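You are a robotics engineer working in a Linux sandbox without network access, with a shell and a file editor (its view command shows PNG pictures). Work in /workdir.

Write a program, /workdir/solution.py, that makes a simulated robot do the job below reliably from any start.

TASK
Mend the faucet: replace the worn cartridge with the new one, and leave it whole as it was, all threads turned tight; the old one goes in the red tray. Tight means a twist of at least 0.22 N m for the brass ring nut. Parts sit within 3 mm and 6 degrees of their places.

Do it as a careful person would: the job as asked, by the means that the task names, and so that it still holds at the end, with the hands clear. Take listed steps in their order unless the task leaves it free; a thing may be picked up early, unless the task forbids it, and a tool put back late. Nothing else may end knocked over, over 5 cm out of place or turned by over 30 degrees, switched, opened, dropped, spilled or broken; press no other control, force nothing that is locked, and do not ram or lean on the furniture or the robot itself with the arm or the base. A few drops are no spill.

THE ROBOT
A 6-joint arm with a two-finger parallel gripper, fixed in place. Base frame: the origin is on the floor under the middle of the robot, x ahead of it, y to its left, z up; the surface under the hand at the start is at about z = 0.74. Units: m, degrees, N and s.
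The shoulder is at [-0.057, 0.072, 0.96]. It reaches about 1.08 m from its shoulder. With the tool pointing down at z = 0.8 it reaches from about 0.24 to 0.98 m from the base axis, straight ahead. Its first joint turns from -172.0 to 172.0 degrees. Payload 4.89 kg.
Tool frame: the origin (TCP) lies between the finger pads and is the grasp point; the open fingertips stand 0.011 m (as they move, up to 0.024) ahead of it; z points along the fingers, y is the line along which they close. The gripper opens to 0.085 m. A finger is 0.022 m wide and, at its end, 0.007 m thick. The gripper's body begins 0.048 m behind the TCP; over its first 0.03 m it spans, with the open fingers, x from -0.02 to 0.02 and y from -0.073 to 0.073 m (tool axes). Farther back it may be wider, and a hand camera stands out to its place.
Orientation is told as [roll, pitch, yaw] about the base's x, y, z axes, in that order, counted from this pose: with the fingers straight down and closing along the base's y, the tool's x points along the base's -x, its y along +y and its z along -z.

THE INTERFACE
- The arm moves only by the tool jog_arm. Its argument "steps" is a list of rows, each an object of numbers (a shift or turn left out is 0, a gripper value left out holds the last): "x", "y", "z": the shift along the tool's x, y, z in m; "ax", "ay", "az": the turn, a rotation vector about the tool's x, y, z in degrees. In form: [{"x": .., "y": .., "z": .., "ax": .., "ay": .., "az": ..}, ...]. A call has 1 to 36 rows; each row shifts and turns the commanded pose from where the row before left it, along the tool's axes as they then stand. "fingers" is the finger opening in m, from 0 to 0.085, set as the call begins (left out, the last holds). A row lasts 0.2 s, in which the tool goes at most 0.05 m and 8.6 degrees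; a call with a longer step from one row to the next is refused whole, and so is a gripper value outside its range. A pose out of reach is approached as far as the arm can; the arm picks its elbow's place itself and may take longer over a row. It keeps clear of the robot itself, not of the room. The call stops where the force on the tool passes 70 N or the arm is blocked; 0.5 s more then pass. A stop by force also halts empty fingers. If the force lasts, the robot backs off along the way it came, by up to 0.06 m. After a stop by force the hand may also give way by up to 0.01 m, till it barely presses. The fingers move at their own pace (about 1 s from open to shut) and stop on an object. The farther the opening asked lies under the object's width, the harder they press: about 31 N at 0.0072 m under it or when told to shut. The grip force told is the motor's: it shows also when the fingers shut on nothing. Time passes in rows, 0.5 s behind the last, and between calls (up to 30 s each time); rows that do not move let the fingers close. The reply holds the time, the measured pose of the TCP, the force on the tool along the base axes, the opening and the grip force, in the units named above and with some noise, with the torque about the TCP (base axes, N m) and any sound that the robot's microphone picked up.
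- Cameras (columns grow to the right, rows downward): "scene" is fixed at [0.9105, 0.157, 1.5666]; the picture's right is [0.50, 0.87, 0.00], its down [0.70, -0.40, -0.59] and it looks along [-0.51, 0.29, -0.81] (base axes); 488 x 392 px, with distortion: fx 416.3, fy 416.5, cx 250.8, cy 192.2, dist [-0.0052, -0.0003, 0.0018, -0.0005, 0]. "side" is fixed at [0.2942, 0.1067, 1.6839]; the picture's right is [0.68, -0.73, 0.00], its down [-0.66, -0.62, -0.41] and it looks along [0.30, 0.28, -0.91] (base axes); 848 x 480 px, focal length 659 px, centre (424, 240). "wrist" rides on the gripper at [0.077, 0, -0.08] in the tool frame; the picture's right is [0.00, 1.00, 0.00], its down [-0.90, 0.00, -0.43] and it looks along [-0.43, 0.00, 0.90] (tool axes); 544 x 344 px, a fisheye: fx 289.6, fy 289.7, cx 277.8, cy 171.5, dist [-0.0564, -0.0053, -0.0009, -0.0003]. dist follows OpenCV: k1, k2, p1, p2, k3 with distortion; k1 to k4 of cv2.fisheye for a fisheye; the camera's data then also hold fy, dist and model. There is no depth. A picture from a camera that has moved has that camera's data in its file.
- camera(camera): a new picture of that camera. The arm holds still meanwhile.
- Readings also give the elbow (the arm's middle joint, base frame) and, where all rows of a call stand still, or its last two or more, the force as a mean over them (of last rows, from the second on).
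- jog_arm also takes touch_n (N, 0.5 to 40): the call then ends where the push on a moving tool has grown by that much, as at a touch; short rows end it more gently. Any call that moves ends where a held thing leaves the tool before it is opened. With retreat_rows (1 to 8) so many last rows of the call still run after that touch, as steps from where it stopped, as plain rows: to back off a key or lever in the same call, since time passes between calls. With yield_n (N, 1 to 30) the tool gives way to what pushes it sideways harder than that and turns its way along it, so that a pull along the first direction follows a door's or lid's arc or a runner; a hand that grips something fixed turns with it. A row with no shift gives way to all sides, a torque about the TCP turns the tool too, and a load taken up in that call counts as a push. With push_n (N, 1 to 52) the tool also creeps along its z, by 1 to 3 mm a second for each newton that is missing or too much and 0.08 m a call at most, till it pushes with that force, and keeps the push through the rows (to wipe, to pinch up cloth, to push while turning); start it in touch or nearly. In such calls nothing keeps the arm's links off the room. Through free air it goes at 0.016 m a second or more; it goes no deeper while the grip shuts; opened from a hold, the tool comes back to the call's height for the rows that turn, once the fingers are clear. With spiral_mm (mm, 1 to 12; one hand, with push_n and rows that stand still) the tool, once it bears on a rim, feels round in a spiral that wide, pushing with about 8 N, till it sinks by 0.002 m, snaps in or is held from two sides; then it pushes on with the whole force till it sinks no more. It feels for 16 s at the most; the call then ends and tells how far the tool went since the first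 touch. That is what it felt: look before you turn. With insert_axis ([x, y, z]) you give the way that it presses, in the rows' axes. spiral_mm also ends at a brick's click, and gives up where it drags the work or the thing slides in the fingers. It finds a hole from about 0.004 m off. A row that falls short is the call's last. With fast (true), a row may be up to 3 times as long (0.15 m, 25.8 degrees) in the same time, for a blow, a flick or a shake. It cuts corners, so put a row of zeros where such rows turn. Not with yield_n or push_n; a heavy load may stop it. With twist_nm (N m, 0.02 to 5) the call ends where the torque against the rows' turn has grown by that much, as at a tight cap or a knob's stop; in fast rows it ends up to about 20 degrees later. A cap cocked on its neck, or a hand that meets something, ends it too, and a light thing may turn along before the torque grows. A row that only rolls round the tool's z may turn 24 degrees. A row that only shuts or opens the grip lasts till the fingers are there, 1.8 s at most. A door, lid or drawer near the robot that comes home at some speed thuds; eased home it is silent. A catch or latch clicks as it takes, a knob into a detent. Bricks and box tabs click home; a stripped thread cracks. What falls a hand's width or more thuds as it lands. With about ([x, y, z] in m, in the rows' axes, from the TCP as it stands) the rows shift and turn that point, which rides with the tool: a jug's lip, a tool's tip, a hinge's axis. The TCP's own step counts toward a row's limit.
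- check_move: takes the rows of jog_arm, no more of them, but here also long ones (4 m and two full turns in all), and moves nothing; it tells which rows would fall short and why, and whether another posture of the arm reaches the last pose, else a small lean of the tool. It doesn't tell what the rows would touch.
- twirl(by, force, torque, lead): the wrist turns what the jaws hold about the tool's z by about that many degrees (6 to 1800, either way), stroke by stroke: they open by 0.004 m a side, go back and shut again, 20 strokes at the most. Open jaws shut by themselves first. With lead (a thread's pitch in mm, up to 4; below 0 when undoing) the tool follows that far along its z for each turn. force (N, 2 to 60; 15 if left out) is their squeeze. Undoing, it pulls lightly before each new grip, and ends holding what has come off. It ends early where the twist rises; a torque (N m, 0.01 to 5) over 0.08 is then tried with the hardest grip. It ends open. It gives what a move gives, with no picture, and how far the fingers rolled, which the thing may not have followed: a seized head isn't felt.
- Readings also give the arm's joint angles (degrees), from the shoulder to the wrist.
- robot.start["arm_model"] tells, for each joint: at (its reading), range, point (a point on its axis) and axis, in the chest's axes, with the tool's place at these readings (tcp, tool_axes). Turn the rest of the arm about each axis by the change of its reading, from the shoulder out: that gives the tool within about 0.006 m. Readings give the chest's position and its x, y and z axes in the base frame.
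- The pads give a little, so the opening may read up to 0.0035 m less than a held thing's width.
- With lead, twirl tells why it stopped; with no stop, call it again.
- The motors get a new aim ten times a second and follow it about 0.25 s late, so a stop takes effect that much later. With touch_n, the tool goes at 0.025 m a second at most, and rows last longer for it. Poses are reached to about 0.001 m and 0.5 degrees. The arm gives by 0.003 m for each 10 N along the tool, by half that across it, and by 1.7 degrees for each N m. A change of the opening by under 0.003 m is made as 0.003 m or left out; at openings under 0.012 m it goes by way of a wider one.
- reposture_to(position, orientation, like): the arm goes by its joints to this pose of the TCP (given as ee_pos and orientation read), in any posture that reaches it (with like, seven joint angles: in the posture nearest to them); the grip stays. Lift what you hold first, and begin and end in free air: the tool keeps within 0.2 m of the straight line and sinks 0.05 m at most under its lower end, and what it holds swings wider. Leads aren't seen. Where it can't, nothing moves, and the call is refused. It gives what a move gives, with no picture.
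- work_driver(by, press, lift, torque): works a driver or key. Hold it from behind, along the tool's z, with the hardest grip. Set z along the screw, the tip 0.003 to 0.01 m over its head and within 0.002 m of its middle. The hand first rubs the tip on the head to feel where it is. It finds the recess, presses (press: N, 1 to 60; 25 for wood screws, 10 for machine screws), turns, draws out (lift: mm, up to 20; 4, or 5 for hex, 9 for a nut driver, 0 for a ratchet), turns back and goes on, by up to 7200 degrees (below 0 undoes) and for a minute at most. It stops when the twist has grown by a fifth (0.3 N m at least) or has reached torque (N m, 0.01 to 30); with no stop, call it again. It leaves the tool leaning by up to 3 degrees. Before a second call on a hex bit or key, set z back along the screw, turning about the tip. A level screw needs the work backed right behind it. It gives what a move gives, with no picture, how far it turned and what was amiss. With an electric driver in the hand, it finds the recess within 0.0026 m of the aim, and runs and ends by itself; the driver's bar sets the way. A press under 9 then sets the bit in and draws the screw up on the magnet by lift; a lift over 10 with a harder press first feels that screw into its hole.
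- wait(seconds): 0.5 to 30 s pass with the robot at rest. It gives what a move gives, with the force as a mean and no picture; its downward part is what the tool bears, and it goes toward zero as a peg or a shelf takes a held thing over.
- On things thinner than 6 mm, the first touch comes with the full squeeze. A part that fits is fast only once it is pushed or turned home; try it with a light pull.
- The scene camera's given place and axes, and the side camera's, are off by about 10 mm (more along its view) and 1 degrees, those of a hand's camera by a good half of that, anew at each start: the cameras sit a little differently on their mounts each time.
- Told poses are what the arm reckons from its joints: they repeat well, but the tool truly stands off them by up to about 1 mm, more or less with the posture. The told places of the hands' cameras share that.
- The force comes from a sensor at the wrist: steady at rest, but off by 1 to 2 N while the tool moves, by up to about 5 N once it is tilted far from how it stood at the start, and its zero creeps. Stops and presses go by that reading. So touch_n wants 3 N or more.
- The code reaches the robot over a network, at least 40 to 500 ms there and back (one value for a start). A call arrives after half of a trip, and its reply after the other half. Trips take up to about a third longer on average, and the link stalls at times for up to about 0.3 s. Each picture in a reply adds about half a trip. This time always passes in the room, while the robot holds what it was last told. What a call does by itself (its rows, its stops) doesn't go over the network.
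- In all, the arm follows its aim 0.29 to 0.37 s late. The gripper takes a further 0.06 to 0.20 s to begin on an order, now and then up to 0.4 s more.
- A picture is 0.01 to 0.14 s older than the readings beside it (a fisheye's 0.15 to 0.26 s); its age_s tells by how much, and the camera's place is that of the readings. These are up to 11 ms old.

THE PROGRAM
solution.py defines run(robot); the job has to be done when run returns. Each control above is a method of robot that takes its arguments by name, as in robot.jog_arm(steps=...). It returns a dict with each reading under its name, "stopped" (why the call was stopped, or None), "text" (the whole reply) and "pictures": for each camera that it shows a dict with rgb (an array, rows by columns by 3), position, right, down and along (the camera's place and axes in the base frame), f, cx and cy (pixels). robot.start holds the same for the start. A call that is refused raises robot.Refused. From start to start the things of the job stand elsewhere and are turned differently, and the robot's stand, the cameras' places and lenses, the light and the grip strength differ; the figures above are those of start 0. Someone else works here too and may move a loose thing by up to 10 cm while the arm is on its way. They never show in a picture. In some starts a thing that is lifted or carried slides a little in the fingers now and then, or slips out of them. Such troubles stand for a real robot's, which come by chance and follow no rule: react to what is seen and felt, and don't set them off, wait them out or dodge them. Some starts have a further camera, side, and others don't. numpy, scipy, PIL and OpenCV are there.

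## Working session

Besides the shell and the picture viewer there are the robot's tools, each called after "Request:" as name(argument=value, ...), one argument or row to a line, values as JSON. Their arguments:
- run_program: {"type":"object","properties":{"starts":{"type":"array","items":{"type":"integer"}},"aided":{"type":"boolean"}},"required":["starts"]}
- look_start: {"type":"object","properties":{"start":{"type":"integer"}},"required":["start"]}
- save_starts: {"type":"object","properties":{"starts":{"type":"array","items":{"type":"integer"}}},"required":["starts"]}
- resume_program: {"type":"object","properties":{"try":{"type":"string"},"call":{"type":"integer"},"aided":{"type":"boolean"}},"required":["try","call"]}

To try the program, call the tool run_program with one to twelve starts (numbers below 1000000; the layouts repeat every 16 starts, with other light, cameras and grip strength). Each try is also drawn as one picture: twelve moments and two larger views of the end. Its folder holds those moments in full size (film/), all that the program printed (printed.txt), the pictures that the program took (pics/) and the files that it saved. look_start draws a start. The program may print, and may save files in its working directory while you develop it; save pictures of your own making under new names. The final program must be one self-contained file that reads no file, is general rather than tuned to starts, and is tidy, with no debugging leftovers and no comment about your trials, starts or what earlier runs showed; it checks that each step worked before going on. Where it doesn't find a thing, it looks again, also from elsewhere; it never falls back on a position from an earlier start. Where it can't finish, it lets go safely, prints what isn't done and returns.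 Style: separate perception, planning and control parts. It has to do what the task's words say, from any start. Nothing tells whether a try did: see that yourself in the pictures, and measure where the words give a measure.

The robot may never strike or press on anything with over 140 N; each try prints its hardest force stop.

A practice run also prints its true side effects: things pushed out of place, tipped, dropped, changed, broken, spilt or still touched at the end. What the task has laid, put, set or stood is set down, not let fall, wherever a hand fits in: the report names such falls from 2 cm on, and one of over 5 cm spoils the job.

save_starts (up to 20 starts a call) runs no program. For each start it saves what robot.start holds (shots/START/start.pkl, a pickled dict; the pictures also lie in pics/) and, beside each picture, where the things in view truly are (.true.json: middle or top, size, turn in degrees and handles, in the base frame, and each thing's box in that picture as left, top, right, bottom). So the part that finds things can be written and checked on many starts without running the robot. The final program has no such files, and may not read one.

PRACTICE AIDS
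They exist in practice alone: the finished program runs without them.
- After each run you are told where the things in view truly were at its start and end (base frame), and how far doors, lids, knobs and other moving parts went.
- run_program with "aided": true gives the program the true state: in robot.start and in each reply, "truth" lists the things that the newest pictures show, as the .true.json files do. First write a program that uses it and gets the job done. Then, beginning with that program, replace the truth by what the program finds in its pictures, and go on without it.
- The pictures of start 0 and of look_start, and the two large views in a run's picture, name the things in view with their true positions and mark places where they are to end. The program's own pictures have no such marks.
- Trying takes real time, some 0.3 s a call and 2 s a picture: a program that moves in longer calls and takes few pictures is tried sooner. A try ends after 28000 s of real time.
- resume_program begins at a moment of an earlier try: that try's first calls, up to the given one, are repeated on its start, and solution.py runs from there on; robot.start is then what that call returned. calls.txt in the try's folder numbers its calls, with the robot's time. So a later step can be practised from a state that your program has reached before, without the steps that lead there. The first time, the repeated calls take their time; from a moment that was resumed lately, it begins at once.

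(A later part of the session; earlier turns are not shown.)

```bash
cd /workdir; cat src/40_find.py
```

```text
# ---------------------------------------------------------------- perception: finding things

FAINTLY_SEEN, WELL_SEEN, CLEARLY_SEEN = 0.18, 0.25, 0.33
RESTING, LEANING = (5, 5, 0.3, 0.2, 0.2, 5), (4, 4, 4, 8, 8, 8)


def colour_share(shape, pose, views, colour):
    """How much of the shape's silhouette has this colour."""
    masks = [view.silhouette(pose.place(shape.points[::5])) & view.usable for view in views]
    return sum(view.colours[colour][mask].sum() for view, mask in zip(views, masks)) / max(np.sum(masks), 50)


def is_bare(view, points):
    """Whether the picture shows nothing but wood within these points of the table."""
    patch = view.silhouette(points) & view.usable
    return (patch & ~view.colours["wood"]).sum() <= 0.12 * patch.sum()


def large_patches(mask, least_cells):
    labels, _ = ndimage.label(mask)
    return mask & (np.bincount(labels.ravel())[labels] > least_cells)


def colour_blobs(view, colour, least_area, grid, z):
    """The middles of the patches of a colour that are no mere lines, largest first."""
    mask = view.sample((view.colours[colour] & view.usable).astype(np.uint8), grid.points(z)) > 0
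    labels, count = ndimage.label(ndimage.binary_opening(mask, iterations=max(1, round(0.008 / grid.cell))))
    areas = ndimage.sum(mask, labels, np.arange(1, count + 1)) * grid.cell ** 2
    return [grid.point(*ndimage.center_of_mass(labels == k + 1)[::-1], z) for k in np.argsort(-areas) if areas[k] > least_area]


def rough_poses(shape, guesses, views, half, step, keep):
    """The best few poses within `half` along x and y of any of the guesses."""
    line = np.arange(-half, half + step / 2, step)
    shifts = np.array([(x, y, 0.0) for x in line for y in line])
    hits = []
    for guess in guesses:
        scores = sweep(shape, guess, shifts, views)
        hits.append(Pose(guess.position + shifts[scores.argmax()], guess.axes, scores.max()))
    kept = []
    for hit in sorted(hits, key=lambda pose: -pose.score):
        if len(kept) < keep and all(np.abs(hit.place(shape.points[::50]) - other.place(shape.points[::50])).max() > 0.012
                                    for other in kept):
            kept.append(hit)
    return kept


def settle(shape, rough, views, spread):
    """Fits a rough pose, first to the halved pictures and then to the whole ones."""
    pose = fit_outline(shape, rough, [view.halved for view in views], spread, reaches=(4, 3, 2))
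    return fit_outline(shape, pose, views, spread, reaches=(3, 2, 2))


def best(poses):
    return max(poses, key=lambda pose: pose.score, default=None)


def tiles(middle, radius, pitch):
    """Points `pitch` apart that cover a disc."""
    line = pitch * np.arange(-np.ceil(radius / pitch - 0.5), np.ceil(radius / pitch - 0.5) + 1)
    return [middle + (x, y, 0.0) for x in line for y in line if np.hypot(x, y) <= radius + pitch / 2]


def likely_places(views):
    """Where the fixed cameras suggest the work lies: between the red tray and the blue cartridge."""
    grid, places = Grid((0.5, 0.0), 0.6, 1.0, 0.004), []
    for view in views:
        for tray in colour_blobs(view, "red", 0.005, grid, TABLE_GUESS + 0.015):
            blue = [spot for spot in colour_blobs(view, "blue", 0.0005, grid, TABLE_GUESS + 0.03) if apart(spot, tray) < 0.55]
            places.append(at_height(np.mean([tray] + blue[:1], 0), TABLE_GUESS))
    return places


def find_faucet(views, middle, radius):
    """The whole faucet on its board, somewhere around `middle` on the table."""
    small = [view.halved.halved for view in views]
    guesses = [Pose(spot, turn("z", yaw)) for spot in tiles(middle, radius, 0.12) for yaw in range(0, 360, 8)]
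    roughs = [fit_outline(WHOLE, rough, small, (8, 8, 3, 0.3, 0.3, 5), reaches=(3, 2))
              for rough in rough_poses(WHOLE, guesses, small, 0.06, 0.006, 10)]
    return best(settle(WHOLE, rough, views, (5, 5, 3, 0.3, 0.3, 3)) for rough in roughs)


def find_tray(views, table):
    """The red tray, or None."""
    fits = []
    for view in views:
        for spot in colour_blobs(view, "red", 0.003, table.grid, table.z + 0.014)[:1]:
            guesses = [Pose(at_height(spot, table.z), turn("z", yaw)) for yaw in range(0, 180, 6)]
            fits += [settle(TRAY, rough, views, RESTING)
                     for rough in rough_poses(TRAY, guesses, [v.halved for v in views], 0.036, 0.004, 3)]
    return best(pose for pose in fits if pose.score * colour_share(TRAY, pose, views, "red") > 0.15)


def turn_cartridge(pose, views):
    """A standing cartridge's pose, with the yaw that its square stem and its lug show."""
    def on_lug(points):
        return (points[:, 1] < -0.0173) & (np.abs(points[:, 0]) < 0.0035)

    pose = best(fit_outline(CARTRIDGE, pose.spun(yaw), views, RESTING, reaches=(3, 2, 2)) for yaw in range(0, 90, 11))
    quarters = [fit_outline(CARTRIDGE, pose.spun(yaw), views, RESTING, reaches=(2, 2, 2)) for yaw in range(0, 360, 90)]
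    return max(quarters, key=lambda quarter: outline_score(CARTRIDGE, quarter, views, on_lug))


class Table:
    """What the first views show of the table: its free top, what else stands on it, and the open floor beyond its edge."""

    def __init__(self, views, faucet):
        self.z = faucet.position[2]
        self.grid = Grid(faucet.position, 0.42, 0.32, 0.004)
        self.cells = self.grid.points(self.z)
        seen = np.array([view.sees(self.cells) for view in views])
        wood = np.array([view.sample(view.colours["wood"].astype(np.uint8), self.cells) > 0 for view in views]) & seen
        self.wood = ndimage.binary_opening((wood.sum(0) >= 2) & (wood.sum(0) > 0.4 * seen.sum(0)), iterations=2)
        fine, floor = Grid(faucet.position, 0.42, 0.32, 0.001), Grid(faucet.position, 1.3, 1.2, 0.005)
        self.level = fine.read(agreement(views, fine, self.z), self.cells) > 0.3
        on_floor = agreement(views, floor, 0.0)
        past = np.array([floor.read(on_floor, view.on_plane(view.project(self.cells), 0.0)) > 0.6 for view in views]) & seen
        self.beyond = ndimage.binary_dilation(large_patches(ndimage.binary_opening(past.any(0), iterations=3), 100), iterations=3)
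        self.from_edge = self.grid.depth(~self.beyond)
        self.faucet = faucet
        self.room = self.expanse = self.from_unknown = self.unknown = None

    def map_out(self, known):
        """Parts the top from what stands around it; `known` are the points of the things of the job.

        `room` tells how far a cell lies within the top that is surely free, `expanse` within the top that may be.
        """
        covered = cKDTree(known[:, :2]).query(self.cells[..., :2])[0] < 0.025

        def around_faucet(mask):
            labels, _ = ndimage.label(ndimage.binary_closing(mask | covered, iterations=2))
            column, row = self.grid.index(self.faucet.position).astype(int)
            return ndimage.binary_fill_holes(labels == labels[row, column])

        bare = around_faucet(self.wood)
        top = bare & around_faucet(self.level)
        self.room = self.grid.depth(top)
        self.expanse = self.grid.depth(bare & (self.grid.depth(self.grid.depth(~top) < 0.06) > 0.055))
        taken = ~(bare | self.beyond)
        heights = np.minimum(2.5 * self.grid.depth(taken), 0.28)
        self.unknown = (self.cells + heights[..., None] * UP)[::2, ::2][taken[::2, ::2]]
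        self.from_unknown = self.grid.depth(heights < 0.05)

    def poorly_known(self, point):
        """Whether the point lies near things that the first views showed only from afar."""
        return apart(point, self.faucet.position) > 0.28 and self.grid.read(self.from_unknown, point) < 0.14


class Scene:
    """Where everything is believed to be."""

    def __init__(self, table, faucet, tray, parts):
        self.table, self.faucet, self.tray, self.parts = table, faucet, tray, parts
        self.clutter = []       # points of things that turned up in the way
        for part in parts:
            if part.seated:
                part.pose = self.seat(part)

    def seat(self, part):
        return Pose(self.faucet.position + part.seat * UP, self.faucet.axes)

    def things(self, without=None):
        """Points on the things of the job."""
        return np.concatenate([self.faucet.place(BODY.points), self.tray.place(TRAY.points), *self.clutter] +
                              [part.pose.place(part.shape.points[::2]) for part in self.parts if part.pose and part is not without])

    def obstacles(self, without=None):
        """Points on everything that is or may be in the way; a part that has slipped may be caught on the faucet."""
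        caught = [tiles(self.seat(part).place((part.rim + part.shape.high[2]) * UP), 0.06, 0.015)
                  for part in self.parts if part.astray and part is not without]
        return np.concatenate([self.things(without), self.table.unknown, *caught])

    def in_tray(self, point):
        return bool((np.abs(self.tray.local(point)[:2]) < TRAY.high[:2] - 0.005).all())

    def floor(self, point):
        """The height of what a thing at this place would rest on."""
        if BOARD[0].inside(at_height(self.faucet.local(point), 0.008)):
            return self.table.z + BOARD_TOP
        return self.table.z + TRAY_FLOOR * self.in_tray(point)

    def explained(self, view, part):
        """A mask of the pixels whose edges things other than this part account for."""
        pixels = np.dstack(np.indices(view.usable.shape)[::-1])
        mask = (self.table.grid.read(self.table.expanse, view.on_plane(pixels, self.table.z)) < 0.012).astype(np.uint8)
        mask |= ndimage.binary_dilation(large_patches(view.colours["green"], 150), iterations=3)
        for shape, pose in ((BODY, self.faucet), (TRAY, self.tray)):
            for pixel, normal in zip(*drawn_outline(view, shape, pose)[1:]):
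                ends = np.round(pixel + np.outer((-4, 4), normal[::-1] * (1, -1))).astype(int)
                cv2.line(mask, ends[0].tolist(), ends[1].tolist(), 1, 6)
        shiny = [self.faucet.place(solid.edges()[:, 0]) for solid in (*SPOUT, TRUNK)]
        for points in shiny + [other.pose.place(other.shape.points) for other in self.parts if other.pose and other is not part]:
            mask |= view.silhouette(points)
        return mask

    def on_faucet(self, point):
        return apart(point, self.faucet.position) < 0.035 and point[2] > self.table.z + 0.08

    def rating(self, part, pose, views, doubted):
        """The pose's score: 0 where the part cannot be, and less for each reason to doubt it."""
        middle, points = pose.place(part.shape.middle), pose.place(part.shape.points)
        others = [other.middle for other in self.parts if other is not part and other.pose and not other.seated]
        resting = self.table.z - 0.006 < points[:, 2].min() < self.floor(middle) + 0.006
        in_the_way = BODY.inside(self.faucet.local(points + 0.003 * UP)).mean() > 0.05
        if any(apart(middle, other) < 0.025 for other in others) or not self.table.grid.read(self.table.expanse, middle) > 0:
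            return 0.0
        under_seat = middle[2] < self.seat(part).place(part.shape.middle)[2] - 0.005
        if under_seat if self.on_faucet(middle) else in_the_way or not resting:
            return 0.0
        doubts = [np.mean([view.sees(points[None]) for view in views]) / 0.7,
                  colour_share(part.shape, pose, views, part.colour) / 0.2,
                  0.9 if pose.tilt > ASKEW else 1.0,
                  0.6 if any(apart(middle, other.place(part.shape.middle)) < 0.015 for other in doubted) else 1.0]
        if self.on_faucet(middle):
            upper = outline_score(part.shape, pose, views, lambda local: local[:, 2] > 0.69 * part.shape.high[2])
            doubts.append(upper / max(pose.score, 0.01))
        return pose.score * np.prod(np.minimum(doubts, 1.0))


def resting_poses(shape, rest, spot):
    """The poses of a shape that rests in this way with its middle over the spot."""
    roll, pitch, yaws = rest
    axes = turn("xy", (roll, pitch))
    offset = -at_height(axes @ shape.middle, (shape.points @ axes[2]).min())
    return [Pose(spot + turn("z", yaw) @ offset, turn("z", yaw) @ axes) for yaw in yaws]


def poses_on_table(part, scene, views, middle, radius):
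    """Fits of the part, in each way that it can rest, on the table or the board within `radius` of `middle`."""
    small, pitch = [view.halved for view in views], min(0.08, 2 * radius)
    for z in (scene.table.z, scene.table.z + BOARD_TOP):
        spots = [spot for spot in tiles(at_height(middle, z), radius, pitch)
                 if any(abs(scene.floor(near) - z) < 0.006 for near in tiles(spot, pitch / 2, pitch / 2))
                 and scene.table.grid.read(scene.table.expanse, np.array(tiles(spot, pitch / 2, pitch / 2))).any()]
        for rest in part.rests + part.leans:
            guesses = [pose for spot in spots for pose in resting_poses(part.shape, rest, spot)]
            for rough in rough_poses(part.shape, guesses, small, pitch / 2, 0.0025, 4):
                yield settle(part.shape, rough, views, RESTING if rest in part.rests else LEANING)


def poses_on_faucet(part, scene, views):
    """Fits of the part in its seat, stuck above it, and hanging over the uppermost rim."""
    small, seat = [view.halved for view in views], scene.seat(part).position
    for rise in np.linspace(0.0, part.rim, round(part.rim / 0.007) + 1):
        for rough in rough_poses(part.shape, resting_poses(part.shape, part.rests[0], seat + rise * UP), small, 0.003, 0.003, 2):
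            yield settle(part.shape, rough, views, (2, 2, 3, 2, 2, 5))
    for pitch, rise in ((12, -0.008), (25, -0.003), (25, 0.003), (50, 0.003), (80, 0.003)):
        guesses = [Pose(seat + (part.rim + rise) * UP, turn("yz", (pitch, yaw))) for yaw in range(0, 360, 15)]
        for rough in rough_poses(part.shape, guesses, small, 0.009, 0.003, 2):
            yield settle(part.shape, rough, views, LEANING)


def find_part(part, scene, views, middle, radius, doubted=()):
    """The likeliest pose of the part, standing or fallen, on the faucet or within `radius` of `middle`; or None.

    Poses near the `doubted` ones count for less.
    """
    wary = views if part.colour == "blue" else [view.doubting(scene.explained(view, part)) for view in views]
    searches = [(wary, poses_on_table(part, scene, wary, middle, radius))]
    if apart(middle, scene.faucet.position) < radius + 0.05:
        searches.append((views, poses_on_faucet(part, scene, views)))
    supports, found = cKDTree(scene.obstacles(without=part)), []

    def supported(pose):
        by_itself = any(abs(pose.tilt - Pose(middle, turn("xy", rest[:2])).tilt) < 10 for rest in part.rests)
        return by_itself or supports.query(pose.place(part.shape.points))[0].min() < 0.005

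    for used, fits in searches:
        rated = [replace(pose, score=scene.rating(part, pose, used, doubted)) for pose in fits]
        for rested in sorted(rated, key=lambda pose: -pose.score)[:3]:
            leaning = settle(part.shape, settle(part.shape, rested, used, LEANING), used, LEANING)
            rated.append(replace(leaning, score=0.85 * scene.rating(part, leaning, used, doubted)))
        found += rated
    return best(pose for pose in found if pose.score > 0 and supported(pose))
```

```bash
cd /workdir; cat src/50_plan.py
```

```text
# ---------------------------------------------------------------- planning

BASE = np.array([0.06, 0.0, 0.96])             # where the arm's first two axes cross
ARM_LENGTH, WRIST_RADIUS, WRIST_RANGE = 0.812, 0.06, 165
TOOL_LINK, WRIST_LINK, SIDE_LINK = 0.242, 0.1, 0.134
CAMERA_PLACE, CAMERA_SIGHT = np.array([0.077, 0.0, -0.08]), np.array([-0.43, 0.0, 0.903])
PITCHES = (-58, -45, -30, -15, 0, 15, 30, 45, 60, 72)       # beyond these, the camera or the gripper's body would meet the table
MARGIN = 0.018


def easy_yaw(point):
    """The hand's yaw above this point with the wrist in the middle of its range."""
    return bearing(point - BASE) - np.degrees(np.arcsin(min(SIDE_LINK / apart(point, BASE), 1.0)))


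def wound(yaw, point):
    """The winding of this yaw that is nearest to the middle of the wrist's range above the point."""
    return easy_yaw(point) + wrap(yaw - easy_yaw(point))


def wrist_joints(hand):
    """The places of the wrist's three joints, from the hand to the forearm."""
    middle = hand.position - TOOL_LINK * hand.axes[:, 2]
    side = heading(easy_yaw(middle) + 90)
    before = middle - WRIST_LINK * unit(np.cross(hand.axes[:, 2], side))
    return np.array([middle, before, before - SIDE_LINK * side])


def within_length(hand):
    return np.linalg.norm(wrist_joints(hand)[2] - BASE) < ARM_LENGTH


def reachable(hand, table):
    """Whether the arm can take this pose; a hand that leans far keeps its wrist away from things of unknown height."""
    joints = wrist_joints(hand)
    swings_free = abs(hand.pitch) <= 30 or table.grid.read(table.from_unknown, joints).min() > WRIST_RADIUS + 0.04
    return (within_length(hand) and swings_free and joints[:, 2].min() > table.z + WRIST_RADIUS + 0.015
            and abs(hand.yaw - easy_yaw(joints[0])) < WRIST_RANGE - 0.3 * abs(hand.pitch))


def drawn_in(hand):
    """The same pose, brought as much nearer to the robot as the arm's length asks."""
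    while not within_length(hand) and apart(hand.position, BASE) > 0.4:
        hand = hand.shifted(-0.004 * heading(bearing(hand.position - BASE)))
    return hand


def sunk(hand, least):
    """The same pose, as much lower as the arm's length asks, but not under `least`."""
    while not within_length(hand) and hand.position[2] - 0.004 > least:
        hand = hand.raised(-0.004)
    return hand


def aimed_at(target, distance, yaw, pitch=0.0):
    """The hand's pose that has the target in the middle of its picture."""
    axes = Hand(target, yaw, pitch).axes
    return Hand(target - axes @ (CAMERA_PLACE + distance * CAMERA_SIGHT), yaw, pitch)


def viewpoint(point, yaw, height, table):
    """The hand's pose for a look at the table at this point: above it, or leaning towards it where that is too far."""
    spot = at_height(point, table.z)
    poses = [Hand(spot + height * UP, yaw)] + [aimed_at(spot, height + 0.11, yaw, pitch) for pitch in (-10, 20, -20, 40, -30, 60)]
    return next((hand for hand in poses if reachable(hand, table)), poses[0])


def hand_boxes(gap):
    """The hand as boxes in the tool's frame: from and to in x, the same in y, and the front in z."""
    boxes = [(-0.05, 0.05, -0.05, 0.05, -0.075), (-0.02, 0.02, -0.073, 0.073, -0.045),
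             (0.03, 0.085, -0.04, 0.04, -0.075), (0.03, 0.096, -0.04, 0.04, -0.093)]
    for half, thickness, front in ((0.011, 0.008, 0.024), (0.016, 0.022, -0.012)):
        boxes += [(-half, half, gap / 2, gap / 2 + thickness, front), (-half, half, -gap / 2 - thickness, -gap / 2, front)]
    return np.array(boxes)


def travel_boxes(gap, load=None):
    """The hand's boxes, with one more for the load or for the space between the fingers."""
    low, high = ((-0.011, -gap / 2), (0.011, gap / 2, 0.024)) if load is None else (load.min(0), load.max(0))
    return np.vstack([hand_boxes(gap), (low[0], high[0], low[1], high[1], high[2])])


def lowest(hand, boxes):
    """The height of the boxes' lowest corner."""
    x, y, z = hand.axes[2]
    return hand.position[2] + ((x * boxes[:, :2]).min(1) + (y * boxes[:, 2:4]).min(1) + z * boxes[:, 4]).min()


def clearance(hand, boxes, obstacles):
    """The least signed distance from the obstacles to the wrist and to the boxes, each drawn out back to the wrist."""
    x, y, z = ((obstacles - hand.position) @ hand.axes).T[:, None]
    x_from, x_to, y_from, y_to, front = boxes.T[..., None]
    gaps = np.array([np.maximum(x_from - x, x - x_to), np.maximum(y_from - y, y - y_to), np.maximum(z - front, -TOOL_LINK - z)])
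    to_boxes = np.linalg.norm(np.maximum(gaps, 0), axis=0) + np.minimum(gaps.max(0), 0)
    to_wrist = np.linalg.norm(obstacles - wrist_joints(hand)[:, None], axis=-1) - WRIST_RADIUS
    return float(min(to_boxes.min(), to_wrist.min()))


def safe_height(start, goal, boxes, scene, obstacles):
    """The lowest height at which the hand passes from above `start` to above `goal`.

    It stays clear of everything known, of any part that may have been put in its way, and of what was poorly seen.
    """
    ends = (start, goal)
    least = 0.24 if any(scene.table.poorly_known(hand.position) for hand in ends) else CARTRIDGE.high[2] + MARGIN
    z = scene.table.z + least - min(lowest(hand.at(0), boxes) for hand in ends)
    count = int(apart(start.position, goal.position) / 0.015 + (abs(goal.yaw - start.yaw) + abs(goal.pitch - start.pitch)) / 8)
    for share in np.linspace(1, 0, count + 1):
        while (z < scene.table.z + 0.34
               and clearance(drawn_in(start.at(z)).towards(drawn_in(goal.at(z)), share), boxes, obstacles) < MARGIN):
            z += 0.004
    return z


def route(start, goal, boxes, scene, obstacles):
    """The stops of a way up, across with the fingers down, and down to the goal."""
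    corners = [start, replace(start, pitch=0.0), replace(goal, pitch=0.0), goal]
    z = max(safe_height(a, b, boxes, scene, obstacles) for a, b in zip(corners, corners[1:]))
    raised = [corner.at(max(corner.position[2], z)) for corner in corners]
    stops = [sunk(raised[0], start.position[2]), *raised, sunk(raised[-1], goal.position[2]), goal]
    return [drawn_in(stop) for stop in stops]


@dataclass
class Grip:
    """How to take a part: the hand's pose, the width between the pads, and the opening on the way in."""
    hand: Hand
    width: float
    gap: float
    entry: Hand = None      # where the hand comes down and goes up, if it cannot do so at the part itself
    clear: bool = False     # whether it is sure to touch nothing on the way

    def likeness(self, other):
        """1 for much the same grip, less for one whose fingers close along the same line, else 0."""
        a, b = self.hand, other.hand
        if apart(a.position, b.position) < 0.004 and abs(a.yaw - b.yaw) + abs(a.pitch - b.pitch) < 14:
            return 1.0
        return 0.4 * (apart(a.position, b.position) < 0.015 and abs(wrap(a.yaw - b.yaw, 180)) < 20)


def top_grips(part, final_yaw, scene):
    """Grips from above on a standing part that can then be turned to `final_yaw`, each with its cost."""
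    place, faucet = part.pose.place(part.hold * UP), scene.faucet.position
    for grip in part.grips:
        hand = Hand(place, wound(part.pose.yaw + grip, place))
        end = 0.0 if final_yaw is None or part.shape is NUT else wrap(final_yaw + grip - easy_yaw(faucet))
        aslant = abs(wrap(grip, 180)) if part.shape is LEVER else 0.0
        if abs(end) < WRIST_RANGE - 10:
            yield Grip(hand, part.width, part.width), abs(hand.yaw - easy_yaw(place)) + abs(end) + 2 * aslant


def tipping_yaw(part, pose):
    """The yaw of a hand that can tip the fallen part up about the line along which the fingers close."""
    return pose.yaw + 90 if part.shape is LEVER and pose.tilt > 150 else bearing(-pose.axes[:, 2])


def tipping_pitch(part, grasp):
    """The hand's pitch that lets the held part stand, or else lie on its side; 0 if this grasp does not lend itself to it."""
    x, y, z = grasp.axes[:, 2]
    upright = wrap(np.degrees(np.arctan2(x, -z)) - 7) + 7
    stands = PITCHES[0] - part.balance < upright < PITCHES[-1] + part.balance
    pitch = float(np.clip(upright if stands else upright - np.copysign(90, upright), PITCHES[0], PITCHES[-1]))
    handle_swings = part.shape is LEVER and abs(grasp.axes[1, 0]) < 0.975 and abs(pitch - upright) > 10
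    return 0.0 if abs(pitch) < 10 or abs(y) > 0.8 or handle_swings else pitch


def pinch_cost(part, hand, girth):
    """Mostly the tilt that is left after tipping the part with this grip; steep hands and a release from high up count too."""
    grasp = hand.grasp_of(part.pose)
    tipped = replace(hand, pitch=tipping_pitch(part, grasp))
    left = tipped.carries(grasp)
    useful = part.pose.tilt > FALLEN and (tipped.pitch or not hand.pitch or left.tilt < FALLEN)
    steep = max(hand.pitch, -30 - hand.pitch, 0) + max(tipped.pitch - 60, -30 - tipped.pitch, 0)
    fall = max(left.place(part.shape.points)[:, 2].min() - lowest(tipped, hand_boxes(girth)) - 0.012, 0)
    return 10 * left.tilt + abs(hand.yaw - easy_yaw(hand.position)) + 3 * steep + 4e4 * fall + 1500 * (not useful)


def pinches(part, scene):
    """Grips across the part's axis, each with its cost.

    For a part that stands they are a last resort, which brings it out of a far or narrow place.
    """
    for rank, (station, girth) in enumerate(part.pinches):
        place = part.pose.place(station * UP)
        floor = max(part.pose.place(part.shape.points)[:, 2].min(), scene.floor(place))
        for yaw, pitch in itertools.product(tipping_yaw(part, part.pose) + np.arange(0, 360, 15), PITCHES):
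            askew = abs(heading(yaw + 90) @ part.pose.axes[:, 2])
            if askew < 0.3 and (pitch or part.pose.tilt > FALLEN):
                hand = Hand(place, wound(yaw, place), pitch)
                hand.position = place - 0.012 * hand.axes[:, 2]
                beside = max(scene.floor(place + side * (girth / 2 + 0.015) * heading(yaw + 90)) for side in (-1, 1))
                ground = max(floor, beside if beside < place[2] - 0.003 else floor)
                hand = hand.raised(max(0.0, ground + 0.002 - lowest(hand, hand_boxes(girth))))
                yield Grip(hand, girth, girth + 0.03 * askew), pinch_cost(part, hand, girth) + 900 * rank


def face_grips(part):
    """Grips on the two faces of a round part that lies on its side, each with its cost: for getting it out of a corner."""
    width = part.shape.high[2]
    for yaw in bearing(part.pose.axes[:, 2]) + np.array([-90, 90]) if part.round and abs(part.pose.tilt - 90) < 15 else ():
        hand = Hand(part.middle + 0.02 * UP, wound(yaw, part.middle))
        yield Grip(hand, width, width), 2000 + abs(hand.yaw - easy_yaw(hand.position))


def ways_out(part, scene):
    """Ways on which the part comes free without catching on the faucet: a level shift, and the steps along it and up."""
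    points = part.pose.place(part.shape.points) + 0.003 * UP
    for shift in [np.zeros(3)] + [length * heading(angle) for length in (0.02, 0.04, 0.07) for angle in range(0, 360, 30)]:
        steps = [share * shift for share in np.linspace(0, 1, 5)] + [shift + rise * UP for rise in np.arange(0.01, 0.1, 0.01)]
        caught = [BODY.inside(scene.faucet.local(points + step)).sum() for step in steps]
        if max(caught) <= caught[0] + 5:
            yield shift, steps


def choose_grip(part, scene, final_yaw, failed):
    """The best grip on the part that has a clear way in and out; those that have failed come last."""
    obstacles, choices = scene.obstacles(without=part), []
    obstacles = obstacles[np.linalg.norm(obstacles - part.middle, axis=1) < 0.4]
    from_above = top_grips(part, final_yaw, scene) if part.pose.tilt <= FALLEN else ()
    for snug, cost in (*from_above, *(() if part.seated else pinches(part, scene)), *face_grips(part)):
        for spare in (0.02, 0.01) if reachable(snug.hand, scene.table) else ():
            grip = replace(snug, gap=snug.gap + spare)
            room = min(clearance(grip.hand, hand_boxes(grip.gap), obstacles), 0.01)
            choices.append((room * (spare / 0.02) ** 0.5 - 5e-6 * cost - 0.01 * sum(map(grip.likeness, failed)), grip))
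    if not choices:
        raise Mishap(f"the {part.name} is out of reach")
    grips = [grip for _, grip in sorted(choices, key=lambda choice: -choice[0])]
    ways = [] if part.seated else list(ways_out(part, scene))
    obstacles = np.concatenate([obstacles, part.pose.place(part.shape.points)])
    for least, grip, (shift, steps) in itertools.product((0.001, -0.003), grips, ways):
        if all(clearance(grip.hand.shifted(step), hand_boxes(grip.gap), obstacles) > least for step in steps):
            return replace(grip, entry=grip.hand.shifted(shift) if shift.any() else None, clear=least > 0)
    return grips[0]


def parking_turns(part, grasp, yaw, easy):
    """Ways to turn the hand for setting the part down, each with the pinch that has to follow if it will not yet stand."""
    origin, pitch = np.zeros(3), tipping_pitch(part, grasp)
    left = Hand(origin, 0.0, pitch).carries(grasp)
    if not pitch and left.tilt <= FALLEN:
        return [[Hand(origin, yaw)], [Hand(origin, easy)]]
    offset = 0.0 if pitch else tipping_yaw(part, left)
    return [[Hand(origin, easy + wrap(aside - offset), pitch), Hand(origin, easy + aside, -30 if pitch >= 0 else 30)]
            [:1 + (left.tilt > FALLEN)] for aside in (-90, -70, -110, -50, -30, -10, 90, 70)]


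def parking_place(part, grasp, gap, yaw, scene):
    """The hand's pose for setting the held part down on free table: near the faucet, far from the edge, clear of all.

    A part that has to be tipped again and again is tried at other places.
    """
    obstacles, faucet = scene.obstacles(without=part), scene.faucet.position
    from_above, boxes, spots = cKDTree(obstacles[:, :2]), hand_boxes(gap + 0.02), np.array(tiles(faucet, 0.32, 0.01))
    costs = np.linalg.norm(spots - faucet, axis=1) + np.maximum(0.22 - scene.table.grid.read(scene.table.from_edge, spots), 0)
    costs += 0.04 * sum(np.linalg.norm(spots - earlier, axis=1) < 0.1 for earlier in part.tipped_at[:-1])
    choices = []
    for rank, hands in enumerate(parking_turns(part, grasp, yaw, easy_yaw(faucet))):
        points = hands[0].carries(grasp).place(part.shape.points)
        rise = -min(points[:, 2].min(), lowest(hands[0], boxes) + 0.002)
        spread = spots[:, None] + points[::10]
        spaces = np.minimum(scene.table.grid.read(scene.table.room, spread) - 0.02, from_above.query(spread[..., :2])[0]).min(1)
        choices += [(cost + 0.03 * rank + 10 * max(0.04 - space, 0), spot + rise * UP, hands)
                    for spot, cost, space in zip(spots, costs, spaces) if space > 0.012]
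    for _, position, hands in sorted(choices, key=lambda choice: choice[0]):
        hands = [replace(hand, position=position) for hand in hands]
        if all(reachable(hand, scene.table) and clearance(hand, boxes, obstacles) > 0.01 for hand in hands):
            return hands[0]
    raise Trouble(f"there is no room to put the {part.name} down")
```

```bash
cd /workdir; cat src/70_job.py
```

```text
# ---------------------------------------------------------------- the job

TRIES = 14
TIGHT = 0.4
# Views of the table around the faucet: offset of the aim in x and y, distance, yaw and pitch.
SURVEY = ((-0.08, -0.08, 0.30, 0, 20), (0.0, -0.05, 0.36, 0, 0), (-0.05, -0.05, 0.33, 45, 0), (-0.02, -0.03, 0.33, 90, -10),
          (0.0, -0.05, 0.33, 135, 0), (0.0, -0.05, 0.33, 180, 0), (-0.05, -0.08, 0.30, 180, 20), (-0.05, -0.08, 0.30, 90, 20))
# Ever wider searches for a lost part: radius, height of the hand, and its yaws.
SEARCH = ((0.14, 0.22, (0, 90)), (0.14, 0.2, (180, -45)), (0.35, 0.3, (45, 135)), (0.35, 0.3, (0, 90, 180)))


class Job:
    def __init__(self, robot):
        self.robot, self.arm = robot, Arm(robot)
        self.lever, self.dome, self.nut, self.worn, self.new = self.parts = faucet_parts()
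        self.mount, self.scene = np.zeros(6), None
        self.held = self.grasp = None
        self.failed_grips, self.phantoms = [], []       # since a part was last taken; phantoms are poses that held nothing

    @property
    def load(self):
        """The points of the held part in the tool's frame."""
        return self.grasp.place(self.held.shape.points) if self.held else None

    # ---- looking

    def look(self):
        view = View(self.robot.camera(camera="wrist")["pictures"]["wrist"], self.mount)
        hand = self.arm.hand
        view.hide_hand(hand, self.arm.gap)
        if self.held:
            view.hide(hand.position + self.load @ hand.axes.T)
        view.faucet = self.scene and self.scene.faucet
        return view

    def look_from_above(self, point, yaws, height=0.125):
        views = []
        for yaw in yaws:
            self.hover(viewpoint(point, yaw, height, self.scene.table))
            views.append(self.look())
        return views

    def spot_faucet(self):
        """Rough poses of the faucet, seen from the height at which the hand starts."""
        z = self.arm.hand.position[2]
        cameras = [name for name in self.robot.start["pictures"] if name != "wrist"]
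        places = likely_places([View(self.robot.camera(camera=name)["pictures"][name]) for name in cameras])
        places += [at_height(BASE + 0.7 * heading(angle), TABLE_GUESS) for angle in (50, 30, 70, 10, -10)]
        for place in places:
            views = []
            for yaw in (60, 120):
                self.arm.move(aimed_at(place, 0.42, yaw).at(z))
                views.append(self.look())
            faucet = find_faucet(views, place, 0.22)
            if faucet.score > WELL_SEEN:
                yield faucet

    def survey(self):
        """Calibrates the camera and maps the faucet, the tray, the new cartridge and the free table."""
        for rough in self.spot_faucet():
            views = []
            for x, y, distance, yaw, pitch in SURVEY:
                self.arm.move(aimed_at(at_height(rough.position + (x, y, 0), TABLE_GUESS + 0.02), distance, yaw, pitch))
                views.append(self.look())
            self.arm.move(Hand(self.arm.hand.position, 90).at(self.robot.start["ee_pos"][2]))
            mount, z, agreeing = calibrate(views, rough.position + (-0.05, -0.05, 0))
            faucet = find_faucet(views[1::2], at_height(rough.position, z), 0.05)
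            faucet = fit_outline(WHOLE, faucet, views, (3, 3, 1, 0.05, 0.05, 2))
            if agreeing > 100 and faucet.score > 1.25 * WELL_SEEN:
                break
        else:
            raise Trouble("the faucet was not found")
        self.mount, faucet = mount, Pose(faucet.position, turn("z", faucet.yaw))
        table = Table(views, faucet)
        tray = find_tray(views[::2], table) or find_tray(views[1::2], table)
        if not tray:
            raise Trouble("the red tray was not found")
        self.scene = Scene(table, faucet, tray, self.parts)
        for view in views:
            view.faucet = faucet
        blue = [spot for view in views for spot in colour_blobs(view, "blue", 0.0005, table.grid, table.z + 0.02)]
        table.map_out(np.vstack([self.scene.things(), *blue]))
        self.new.pose = find_part(self.new, self.scene, views[1::2], faucet.position, 0.35)
        if not self.new.pose:
            self.new.pose = Pose(faucet.position - (0.15, 0, 0))
            self.locate(self.new)
        table.map_out(self.scene.things())

    def inspect(self, part, doubted=()):
        """Looks closely at where the part should be; returns the pose that fits best there, or None."""
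        middle, keyed = part.middle, part is self.new and not part.seated
        yaws = [easy_yaw(middle) + yaw for yaw in ((-135, -45, 45, 135) if keyed else (-45, 45))]
        views = self.look_from_above(middle, yaws if self.arm.hand.yaw < easy_yaw(middle) else yaws[::-1])
        if part.seated:
            return fit_outline(part.shape, part.pose, views, (2, 2, 1.5, 0.2, 0.2, 2), reaches=(3, 2, 2))
        pose = find_part(part, self.scene, views, middle, 0.03, doubted)
        if not pose or pose.score < CLEARLY_SEEN or apart(pose.place(part.shape.middle), middle) > 0.02:
            pose = best(filter(None, (pose, find_part(part, self.scene, views, middle, 0.1, doubted))))
        if pose and part.shape is CARTRIDGE and pose.tilt < ASKEW:
            return replace(turn_cartridge(pose, views), score=pose.score)
        return pose

    def confirm(self, part):
        """Whether a close look shows the part where it should be."""
        pose = self.inspect(part)
        return bool(pose and pose.score > WELL_SEEN)

    def search(self, part, last, stage, doubted):
        """Looks over the table from higher up; returns the likeliest pose of the part, or None."""
        radius, height, yaws = stage
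        middle = last if radius < 0.3 else self.scene.faucet.position - (0.05, 0.05, 0)
        return find_part(part, self.scene, self.look_from_above(middle, yaws, height), middle, radius, doubted)

    def locate(self, part):
        """Finds the part: where it was last, else around there, else anywhere on the table."""
        last, yaw, sightings = part.middle, part.pose.yaw, []
        for stage in (None, *SEARCH):
            if stage:
                part.seated = False
                part.pose = self.search(part, last, stage, self.phantoms + sightings) or part.pose
            pose = self.inspect(part, self.phantoms + sightings)
            if pose:
                sightings.append(pose)
                expected = np.linalg.norm(pose.place(part.shape.middle) - last) < 0.008
                if pose.score > (WELL_SEEN if expected else CLEARLY_SEEN):
                    break
        if not sightings or best(sightings).score < FAINTLY_SEEN:
            raise Trouble(f"the {part.name} was not found")
        pose = best(sightings)
        part.pose = pose.spun(yaw - pose.yaw) if part.round else pose       # a round part does not show its yaw
        part.astray &= part.pose.score < CLEARLY_SEEN

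    # ---- handling

    def travel(self, goal):
        """Up, across and down to the goal, clear of everything known."""
        arm = self.arm
        for stop in route(arm.hand, goal, travel_boxes(arm.gap, self.load), self.scene, self.scene.obstacles(without=self.held)):
            hand = arm.hand
            if np.linalg.norm(stop.position - hand.position) > 0.003 or abs(stop.yaw - hand.yaw) + abs(stop.pitch - hand.pitch) > 2:
                if not arm.move(stop, 0.025 if self.held else 0.04):
                    self.scene.clutter.append(np.array(tiles(arm.hand.position + 0.06 * UP, 0.1, 0.02)))
                    raise Mishap("the hand was stopped on its way")

    def hover(self, goal):
        """Travels to the lowest safe height above the goal."""
        z = safe_height(goal, goal, travel_boxes(self.arm.gap, self.load), self.scene, self.scene.obstacles(without=self.held))
        self.travel(goal.at(max(z, goal.position[2])))

    def reach(self, part, grip):
        """Brings the open fingers round the part, after a last look at it."""
        self.hover(grip.entry or grip.hand)
        now = fit_outline(part.shape, part.pose, [self.look()], RESTING, reaches=(4, 3, 2))
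        if now.score < 0.7 * WELL_SEEN or apart(now.place(part.shape.middle), part.middle) > 0.003:
            raise Mishap(f"the {part.name} has moved")
        self.arm.open(grip.gap)
        for stop in filter(None, (grip.entry, grip.hand)):
            if self.arm.lower(stop, 0.005) and np.linalg.norm(self.arm.hand.position - stop.position) > 0.002:
                raise Mishap(f"something is in the way of the {part.name}")
        self.arm.align(grip.hand)

    def take(self, part, final_yaw=None):
        """Grips the part and draws it clear of where it is; tells whether it is held upright from above."""
        self.locate(part)
        neighbours = [other for other in self.parts if other is not part and not (part.seated or other.seated)
                      and apart(other.middle, part.middle) < 0.08]
        for other in neighbours:
            self.locate(other)
        grip = choose_grip(part, self.scene, final_yaw, self.failed_grips)
        for other in () if grip.clear else sorted(neighbours, key=lambda other: apart(other.middle, part.middle)):
            aside = choose_grip(other, self.scene, None, self.failed_grips)
            if aside.clear and not self.scene.in_tray(other.middle):
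                self.pick(other, aside)
                self.park()
                raise Mishap(f"the {other.name} was in the way of the {part.name}")
        self.pick(part, grip)
        return part.pose.tilt <= ASKEW and not grip.hand.pitch

    def pick(self, part, grip):
        """Takes the part with this grip."""
        arm = self.arm
        self.failed_grips.append(grip)
        self.reach(part, grip)
        grasp = arm.hand.grasp_of(part.pose)
        if part is self.nut and part.seated:
            self.unscrew()
        part.seated = False
        try:
            arm.close(grip.width)
        except Mishap:
            self.phantoms += [part.pose] if arm.gap < 0.003 else []
            raise
        way = [arm.hand.raised(0.003), grip.entry.raised(0.003), grip.entry.raised(0.015)] if grip.entry else [arm.hand.raised(0.015)]
        if not all(arm.move(stop, 0.003, touch_n=25) for stop in way):
            self.phantoms.append(part.pose)
            raise Mishap(f"the {part.name} is stuck")
        self.held, self.grasp, self.failed_grips, self.phantoms, part.astray = part, grasp, [], [], False

    def unscrew(self):
        """Undoes the nut until a light pull lifts it."""
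        arm, grip = self.arm, self.scene.seat(self.nut).place(self.nut.hold * UP)
        for degrees in (900, 250, 250, 250, 500, 500, 1000):
            arm.twirl(-degrees, torque=1.0)
            if arm.told("come off"):
                return
            arm.move(Hand(grip, arm.hand.yaw), 0.004)
            arm.close(self.nut.width)
            if arm.move(arm.hand.raised(0.005), 0.001, touch_n=6):
                return
        raise Trouble("the nut does not come off")

    def let_go(self, rise=0.04):
        """Opens the fingers a little, draws the hand up, and opens them wide."""
        self.held = None
        if self.arm.width or self.arm.holding:
            self.arm.open(self.arm.gap + 0.02)
        self.arm.move(self.arm.hand.raised(rise), 0.02)
        self.arm.open(OPEN)

    def set_down(self, goal):
        """Lowers the held part until it rests, with the hand at about `goal`, and lets it go; tells whether it could."""
        if all(self.arm.lower(goal.raised(0.014), 0.005) for _ in range(2)):
            return False
        self.arm.lower(goal.raised(-0.005))
        self.held.pose = goal.carries(self.grasp)
        self.let_go()
        return True

    def park(self):
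        """Puts the held part on a free piece of the table, tipping it towards upright if it had fallen."""
        part = self.held
        for _ in range(TRIES):
            goal = parking_place(part, self.grasp, self.arm.gap, self.arm.hand.yaw, self.scene)
            self.hover(goal)
            spot = at_height(goal.position, self.scene.table.z)
            footprint = (goal.carries(self.grasp).place(part.shape.points) - spot) * (1.3, 1.3, 0) + spot
            if is_bare(self.look(), footprint) and self.set_down(goal):
                part.tipped_at = (*part.tipped_at, spot) if part.pose.tilt > FALLEN else ()
                return
            self.scene.clutter.append(spot + CARTRIDGE.points[::2])
        raise Trouble(f"there is no room to put the {part.name} down")

    def take_upright(self, part, final_yaw=None):
        """Takes the part and tells whether it is held upright; if not, it is set down nearer to upright."""
        if not self.take(part, final_yaw):
            self.park()
        return self.held is part

    def put_in_tray(self):
        for rise in np.linspace(0.1, 0.2, TRIES):
            expected = self.scene.tray.position
            spot = expected - 0.012 * heading(bearing(expected - BASE)) + (TRAY_FLOOR + self.held.hold) * UP
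            goal = Hand(spot, self.arm.hand.yaw if reachable(Hand(spot, self.arm.hand.yaw), self.scene.table) else easy_yaw(spot))
            self.hover(drawn_in(goal.raised(rise)))
            tray = find_tray([self.look()], self.scene.table)
            self.scene.tray = tray or self.scene.tray
            if tray and apart(tray.position, expected) < 0.008:
                self.hover(goal)
                if self.set_down(goal):
                    return
        raise Trouble("the red tray was not found")

    def recover(self):
        """After a mishap: empties the hand and draws it up, so that the next try begins with a look."""
        arm = self.arm
        arm.width = None
        if self.held:
            arm.jog([STILL] * 5)
            if arm.holding:
                arm.lower(arm.hand.at(self.scene.table.z))
            under = at_height(arm.hand.position, self.scene.floor(arm.hand.position))
            self.held.pose, self.held.astray = Pose(under, turn("z", arm.hand.carries(self.grasp).yaw)), True
        self.let_go()

    def persist(self, attempt, *arguments):
        """Repeats an attempt until it tells that its aim is reached."""
        why = "it did not work"
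        for _ in range(TRIES):
            try:
                if attempt(*arguments):
                    return
            except Mishap as mishap:
                why = str(mishap)
                self.recover()
        raise Trouble(why)

    # ---- the steps

    def take_off(self, part):
        if not part.seated:
            self.locate(part)
        if apart(part.middle, self.scene.faucet.position) < 0.08:
            self.take(part)
            self.park()
            self.locate(part)
        return apart(part.middle, self.scene.faucet.position) >= 0.08

    def find_axis(self):
        """The bare brass nut shows the faucet's axis more exactly than the chrome did."""
        middle = self.scene.faucet.position
        views = self.look_from_above(middle, easy_yaw(middle) + np.array([135, 45, -45, -135]))
        nut = fit_outline(NUT, Pose(middle + (self.nut.seat - 0.004) * UP), views, (2, 2, 2, 0.1, 0.1, 1))
        if nut.score > WELL_SEEN:
            self.scene.faucet.position = at_height(nut.position, middle[2])
            self.nut.pose, self.worn.pose = Pose(nut.position), self.scene.seat(self.worn)
        return nut.score > WELL_SEEN

    def discard(self, part):
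        if not self.take_upright(part):
            return False
        self.put_in_tray()
        self.locate(part)
        return self.scene.in_tray(part.middle)

    def put_on(self, part):
        arm, seat = self.arm, self.scene.seat(part)
        if not self.take_upright(part, seat.yaw):
            return False
        yaw = easy_yaw(seat.position) if part is self.nut else arm.hand.yaw + seat.yaw - arm.hand.carries(self.grasp).yaw
        goal = Hand(seat.position + part.hold * UP, wound(yaw, seat.position))
        self.travel(goal.raised(part.rim + MARGIN))
        if not arm.feel_home(goal, part.rim, part.slack, (0, 0) if part.round else (0, 5, -5, 10, -10)):
            self.park()
            return False
        arm.push(8)
        self.let_go()
        part.pose, part.seated = seat, True
        part.seated = self.confirm(part)
        return part.seated

    def tighten(self):
        arm, seat = self.arm, self.scene.seat(self.nut)
        grip = Hand(seat.position + self.nut.hold * UP, easy_yaw(seat.position))
        self.hover(grip)
        arm.open(self.nut.width + 0.02)
        for _ in range(4):
            arm.lower(replace(grip, yaw=arm.hand.yaw), 0.004)
            arm.twirl(1500, torque=TIGHT)
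            if arm.reading["stopped"]:
                break
        arm.close(self.nut.width)
        tight = arm.resists_twist(0.3)
        self.let_go()
        return tight

    def press_lever(self):
        """Presses the lever onto the stem with the shut fingertips, then tries it with a light pull."""
        arm, seat = self.arm, self.scene.seat(self.lever)
        grip = Hand(seat.position + self.lever.hold * UP, wound(seat.yaw, seat.position))
        self.hover(grip)
        arm.jog([STILL], fingers=0.0)
        arm.lower(grip.raised(fingertip(0.0) - 0.004))
        any("snap" in arm.push(force) for force in (30, 38, 46))
        arm.move(grip.raised(0.04), 0.01)
        arm.open(self.lever.width + 0.02)
        arm.lower(grip, 0.004)
        arm.jog([STILL] * 4)
        unloaded = arm.lift
        arm.close(self.lever.width)
        fast = arm.resists_pull(unloaded, 2.5)
        self.let_go()
        self.lever.pose = seat
        return fast and self.confirm(self.lever)

    def steps(self):
        return [("find the parts", self.survey),
                ("take the lever off", lambda: self.persist(self.take_off, self.lever)),
                ("take the dome off", lambda: self.persist(self.take_off, self.dome)),
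                ("find the faucet's axis", lambda: self.persist(self.find_axis)),
                ("unscrew the nut", lambda: self.persist(self.take_off, self.nut)),
                ("put the worn cartridge in the tray", lambda: self.persist(self.discard, self.worn)),
                ("put the new cartridge in", lambda: self.persist(self.put_on, self.new)),
                ("put the nut on", lambda: self.persist(self.put_on, self.nut)),
                ("tighten the nut", lambda: self.persist(self.tighten)),
                ("put the dome on", lambda: self.persist(self.put_on, self.dome)),
                ("put the lever on", lambda: self.persist(self.put_on, self.lever)),
                ("press the lever home", lambda: self.persist(self.press_lever))]

    def withdraw(self):
        """Puts down whatever is still held and takes the hand clear."""
        try:
            if self.held:
                self.park()
        except (Trouble, Mishap):
            pass
        self.recover()
        hand = self.arm.hand
        self.arm.move(Hand(hand.position, hand.yaw).at(self.robot.start["ee_pos"][2]))


def run(robot):
    job = Job(robot)
    steps = job.steps()
    for done, (name, step) in enumerate(steps):
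        try:
            step()
        except (Trouble, Mishap, robot.Refused) as trouble:
            print(f"Could not {name}: {trouble}. Not done: {', '.join(left for left, _ in steps[done:])}.")
            break
    else:
        print("The faucet is mended, and the worn cartridge is in the red tray.")
    job.withdraw()
```

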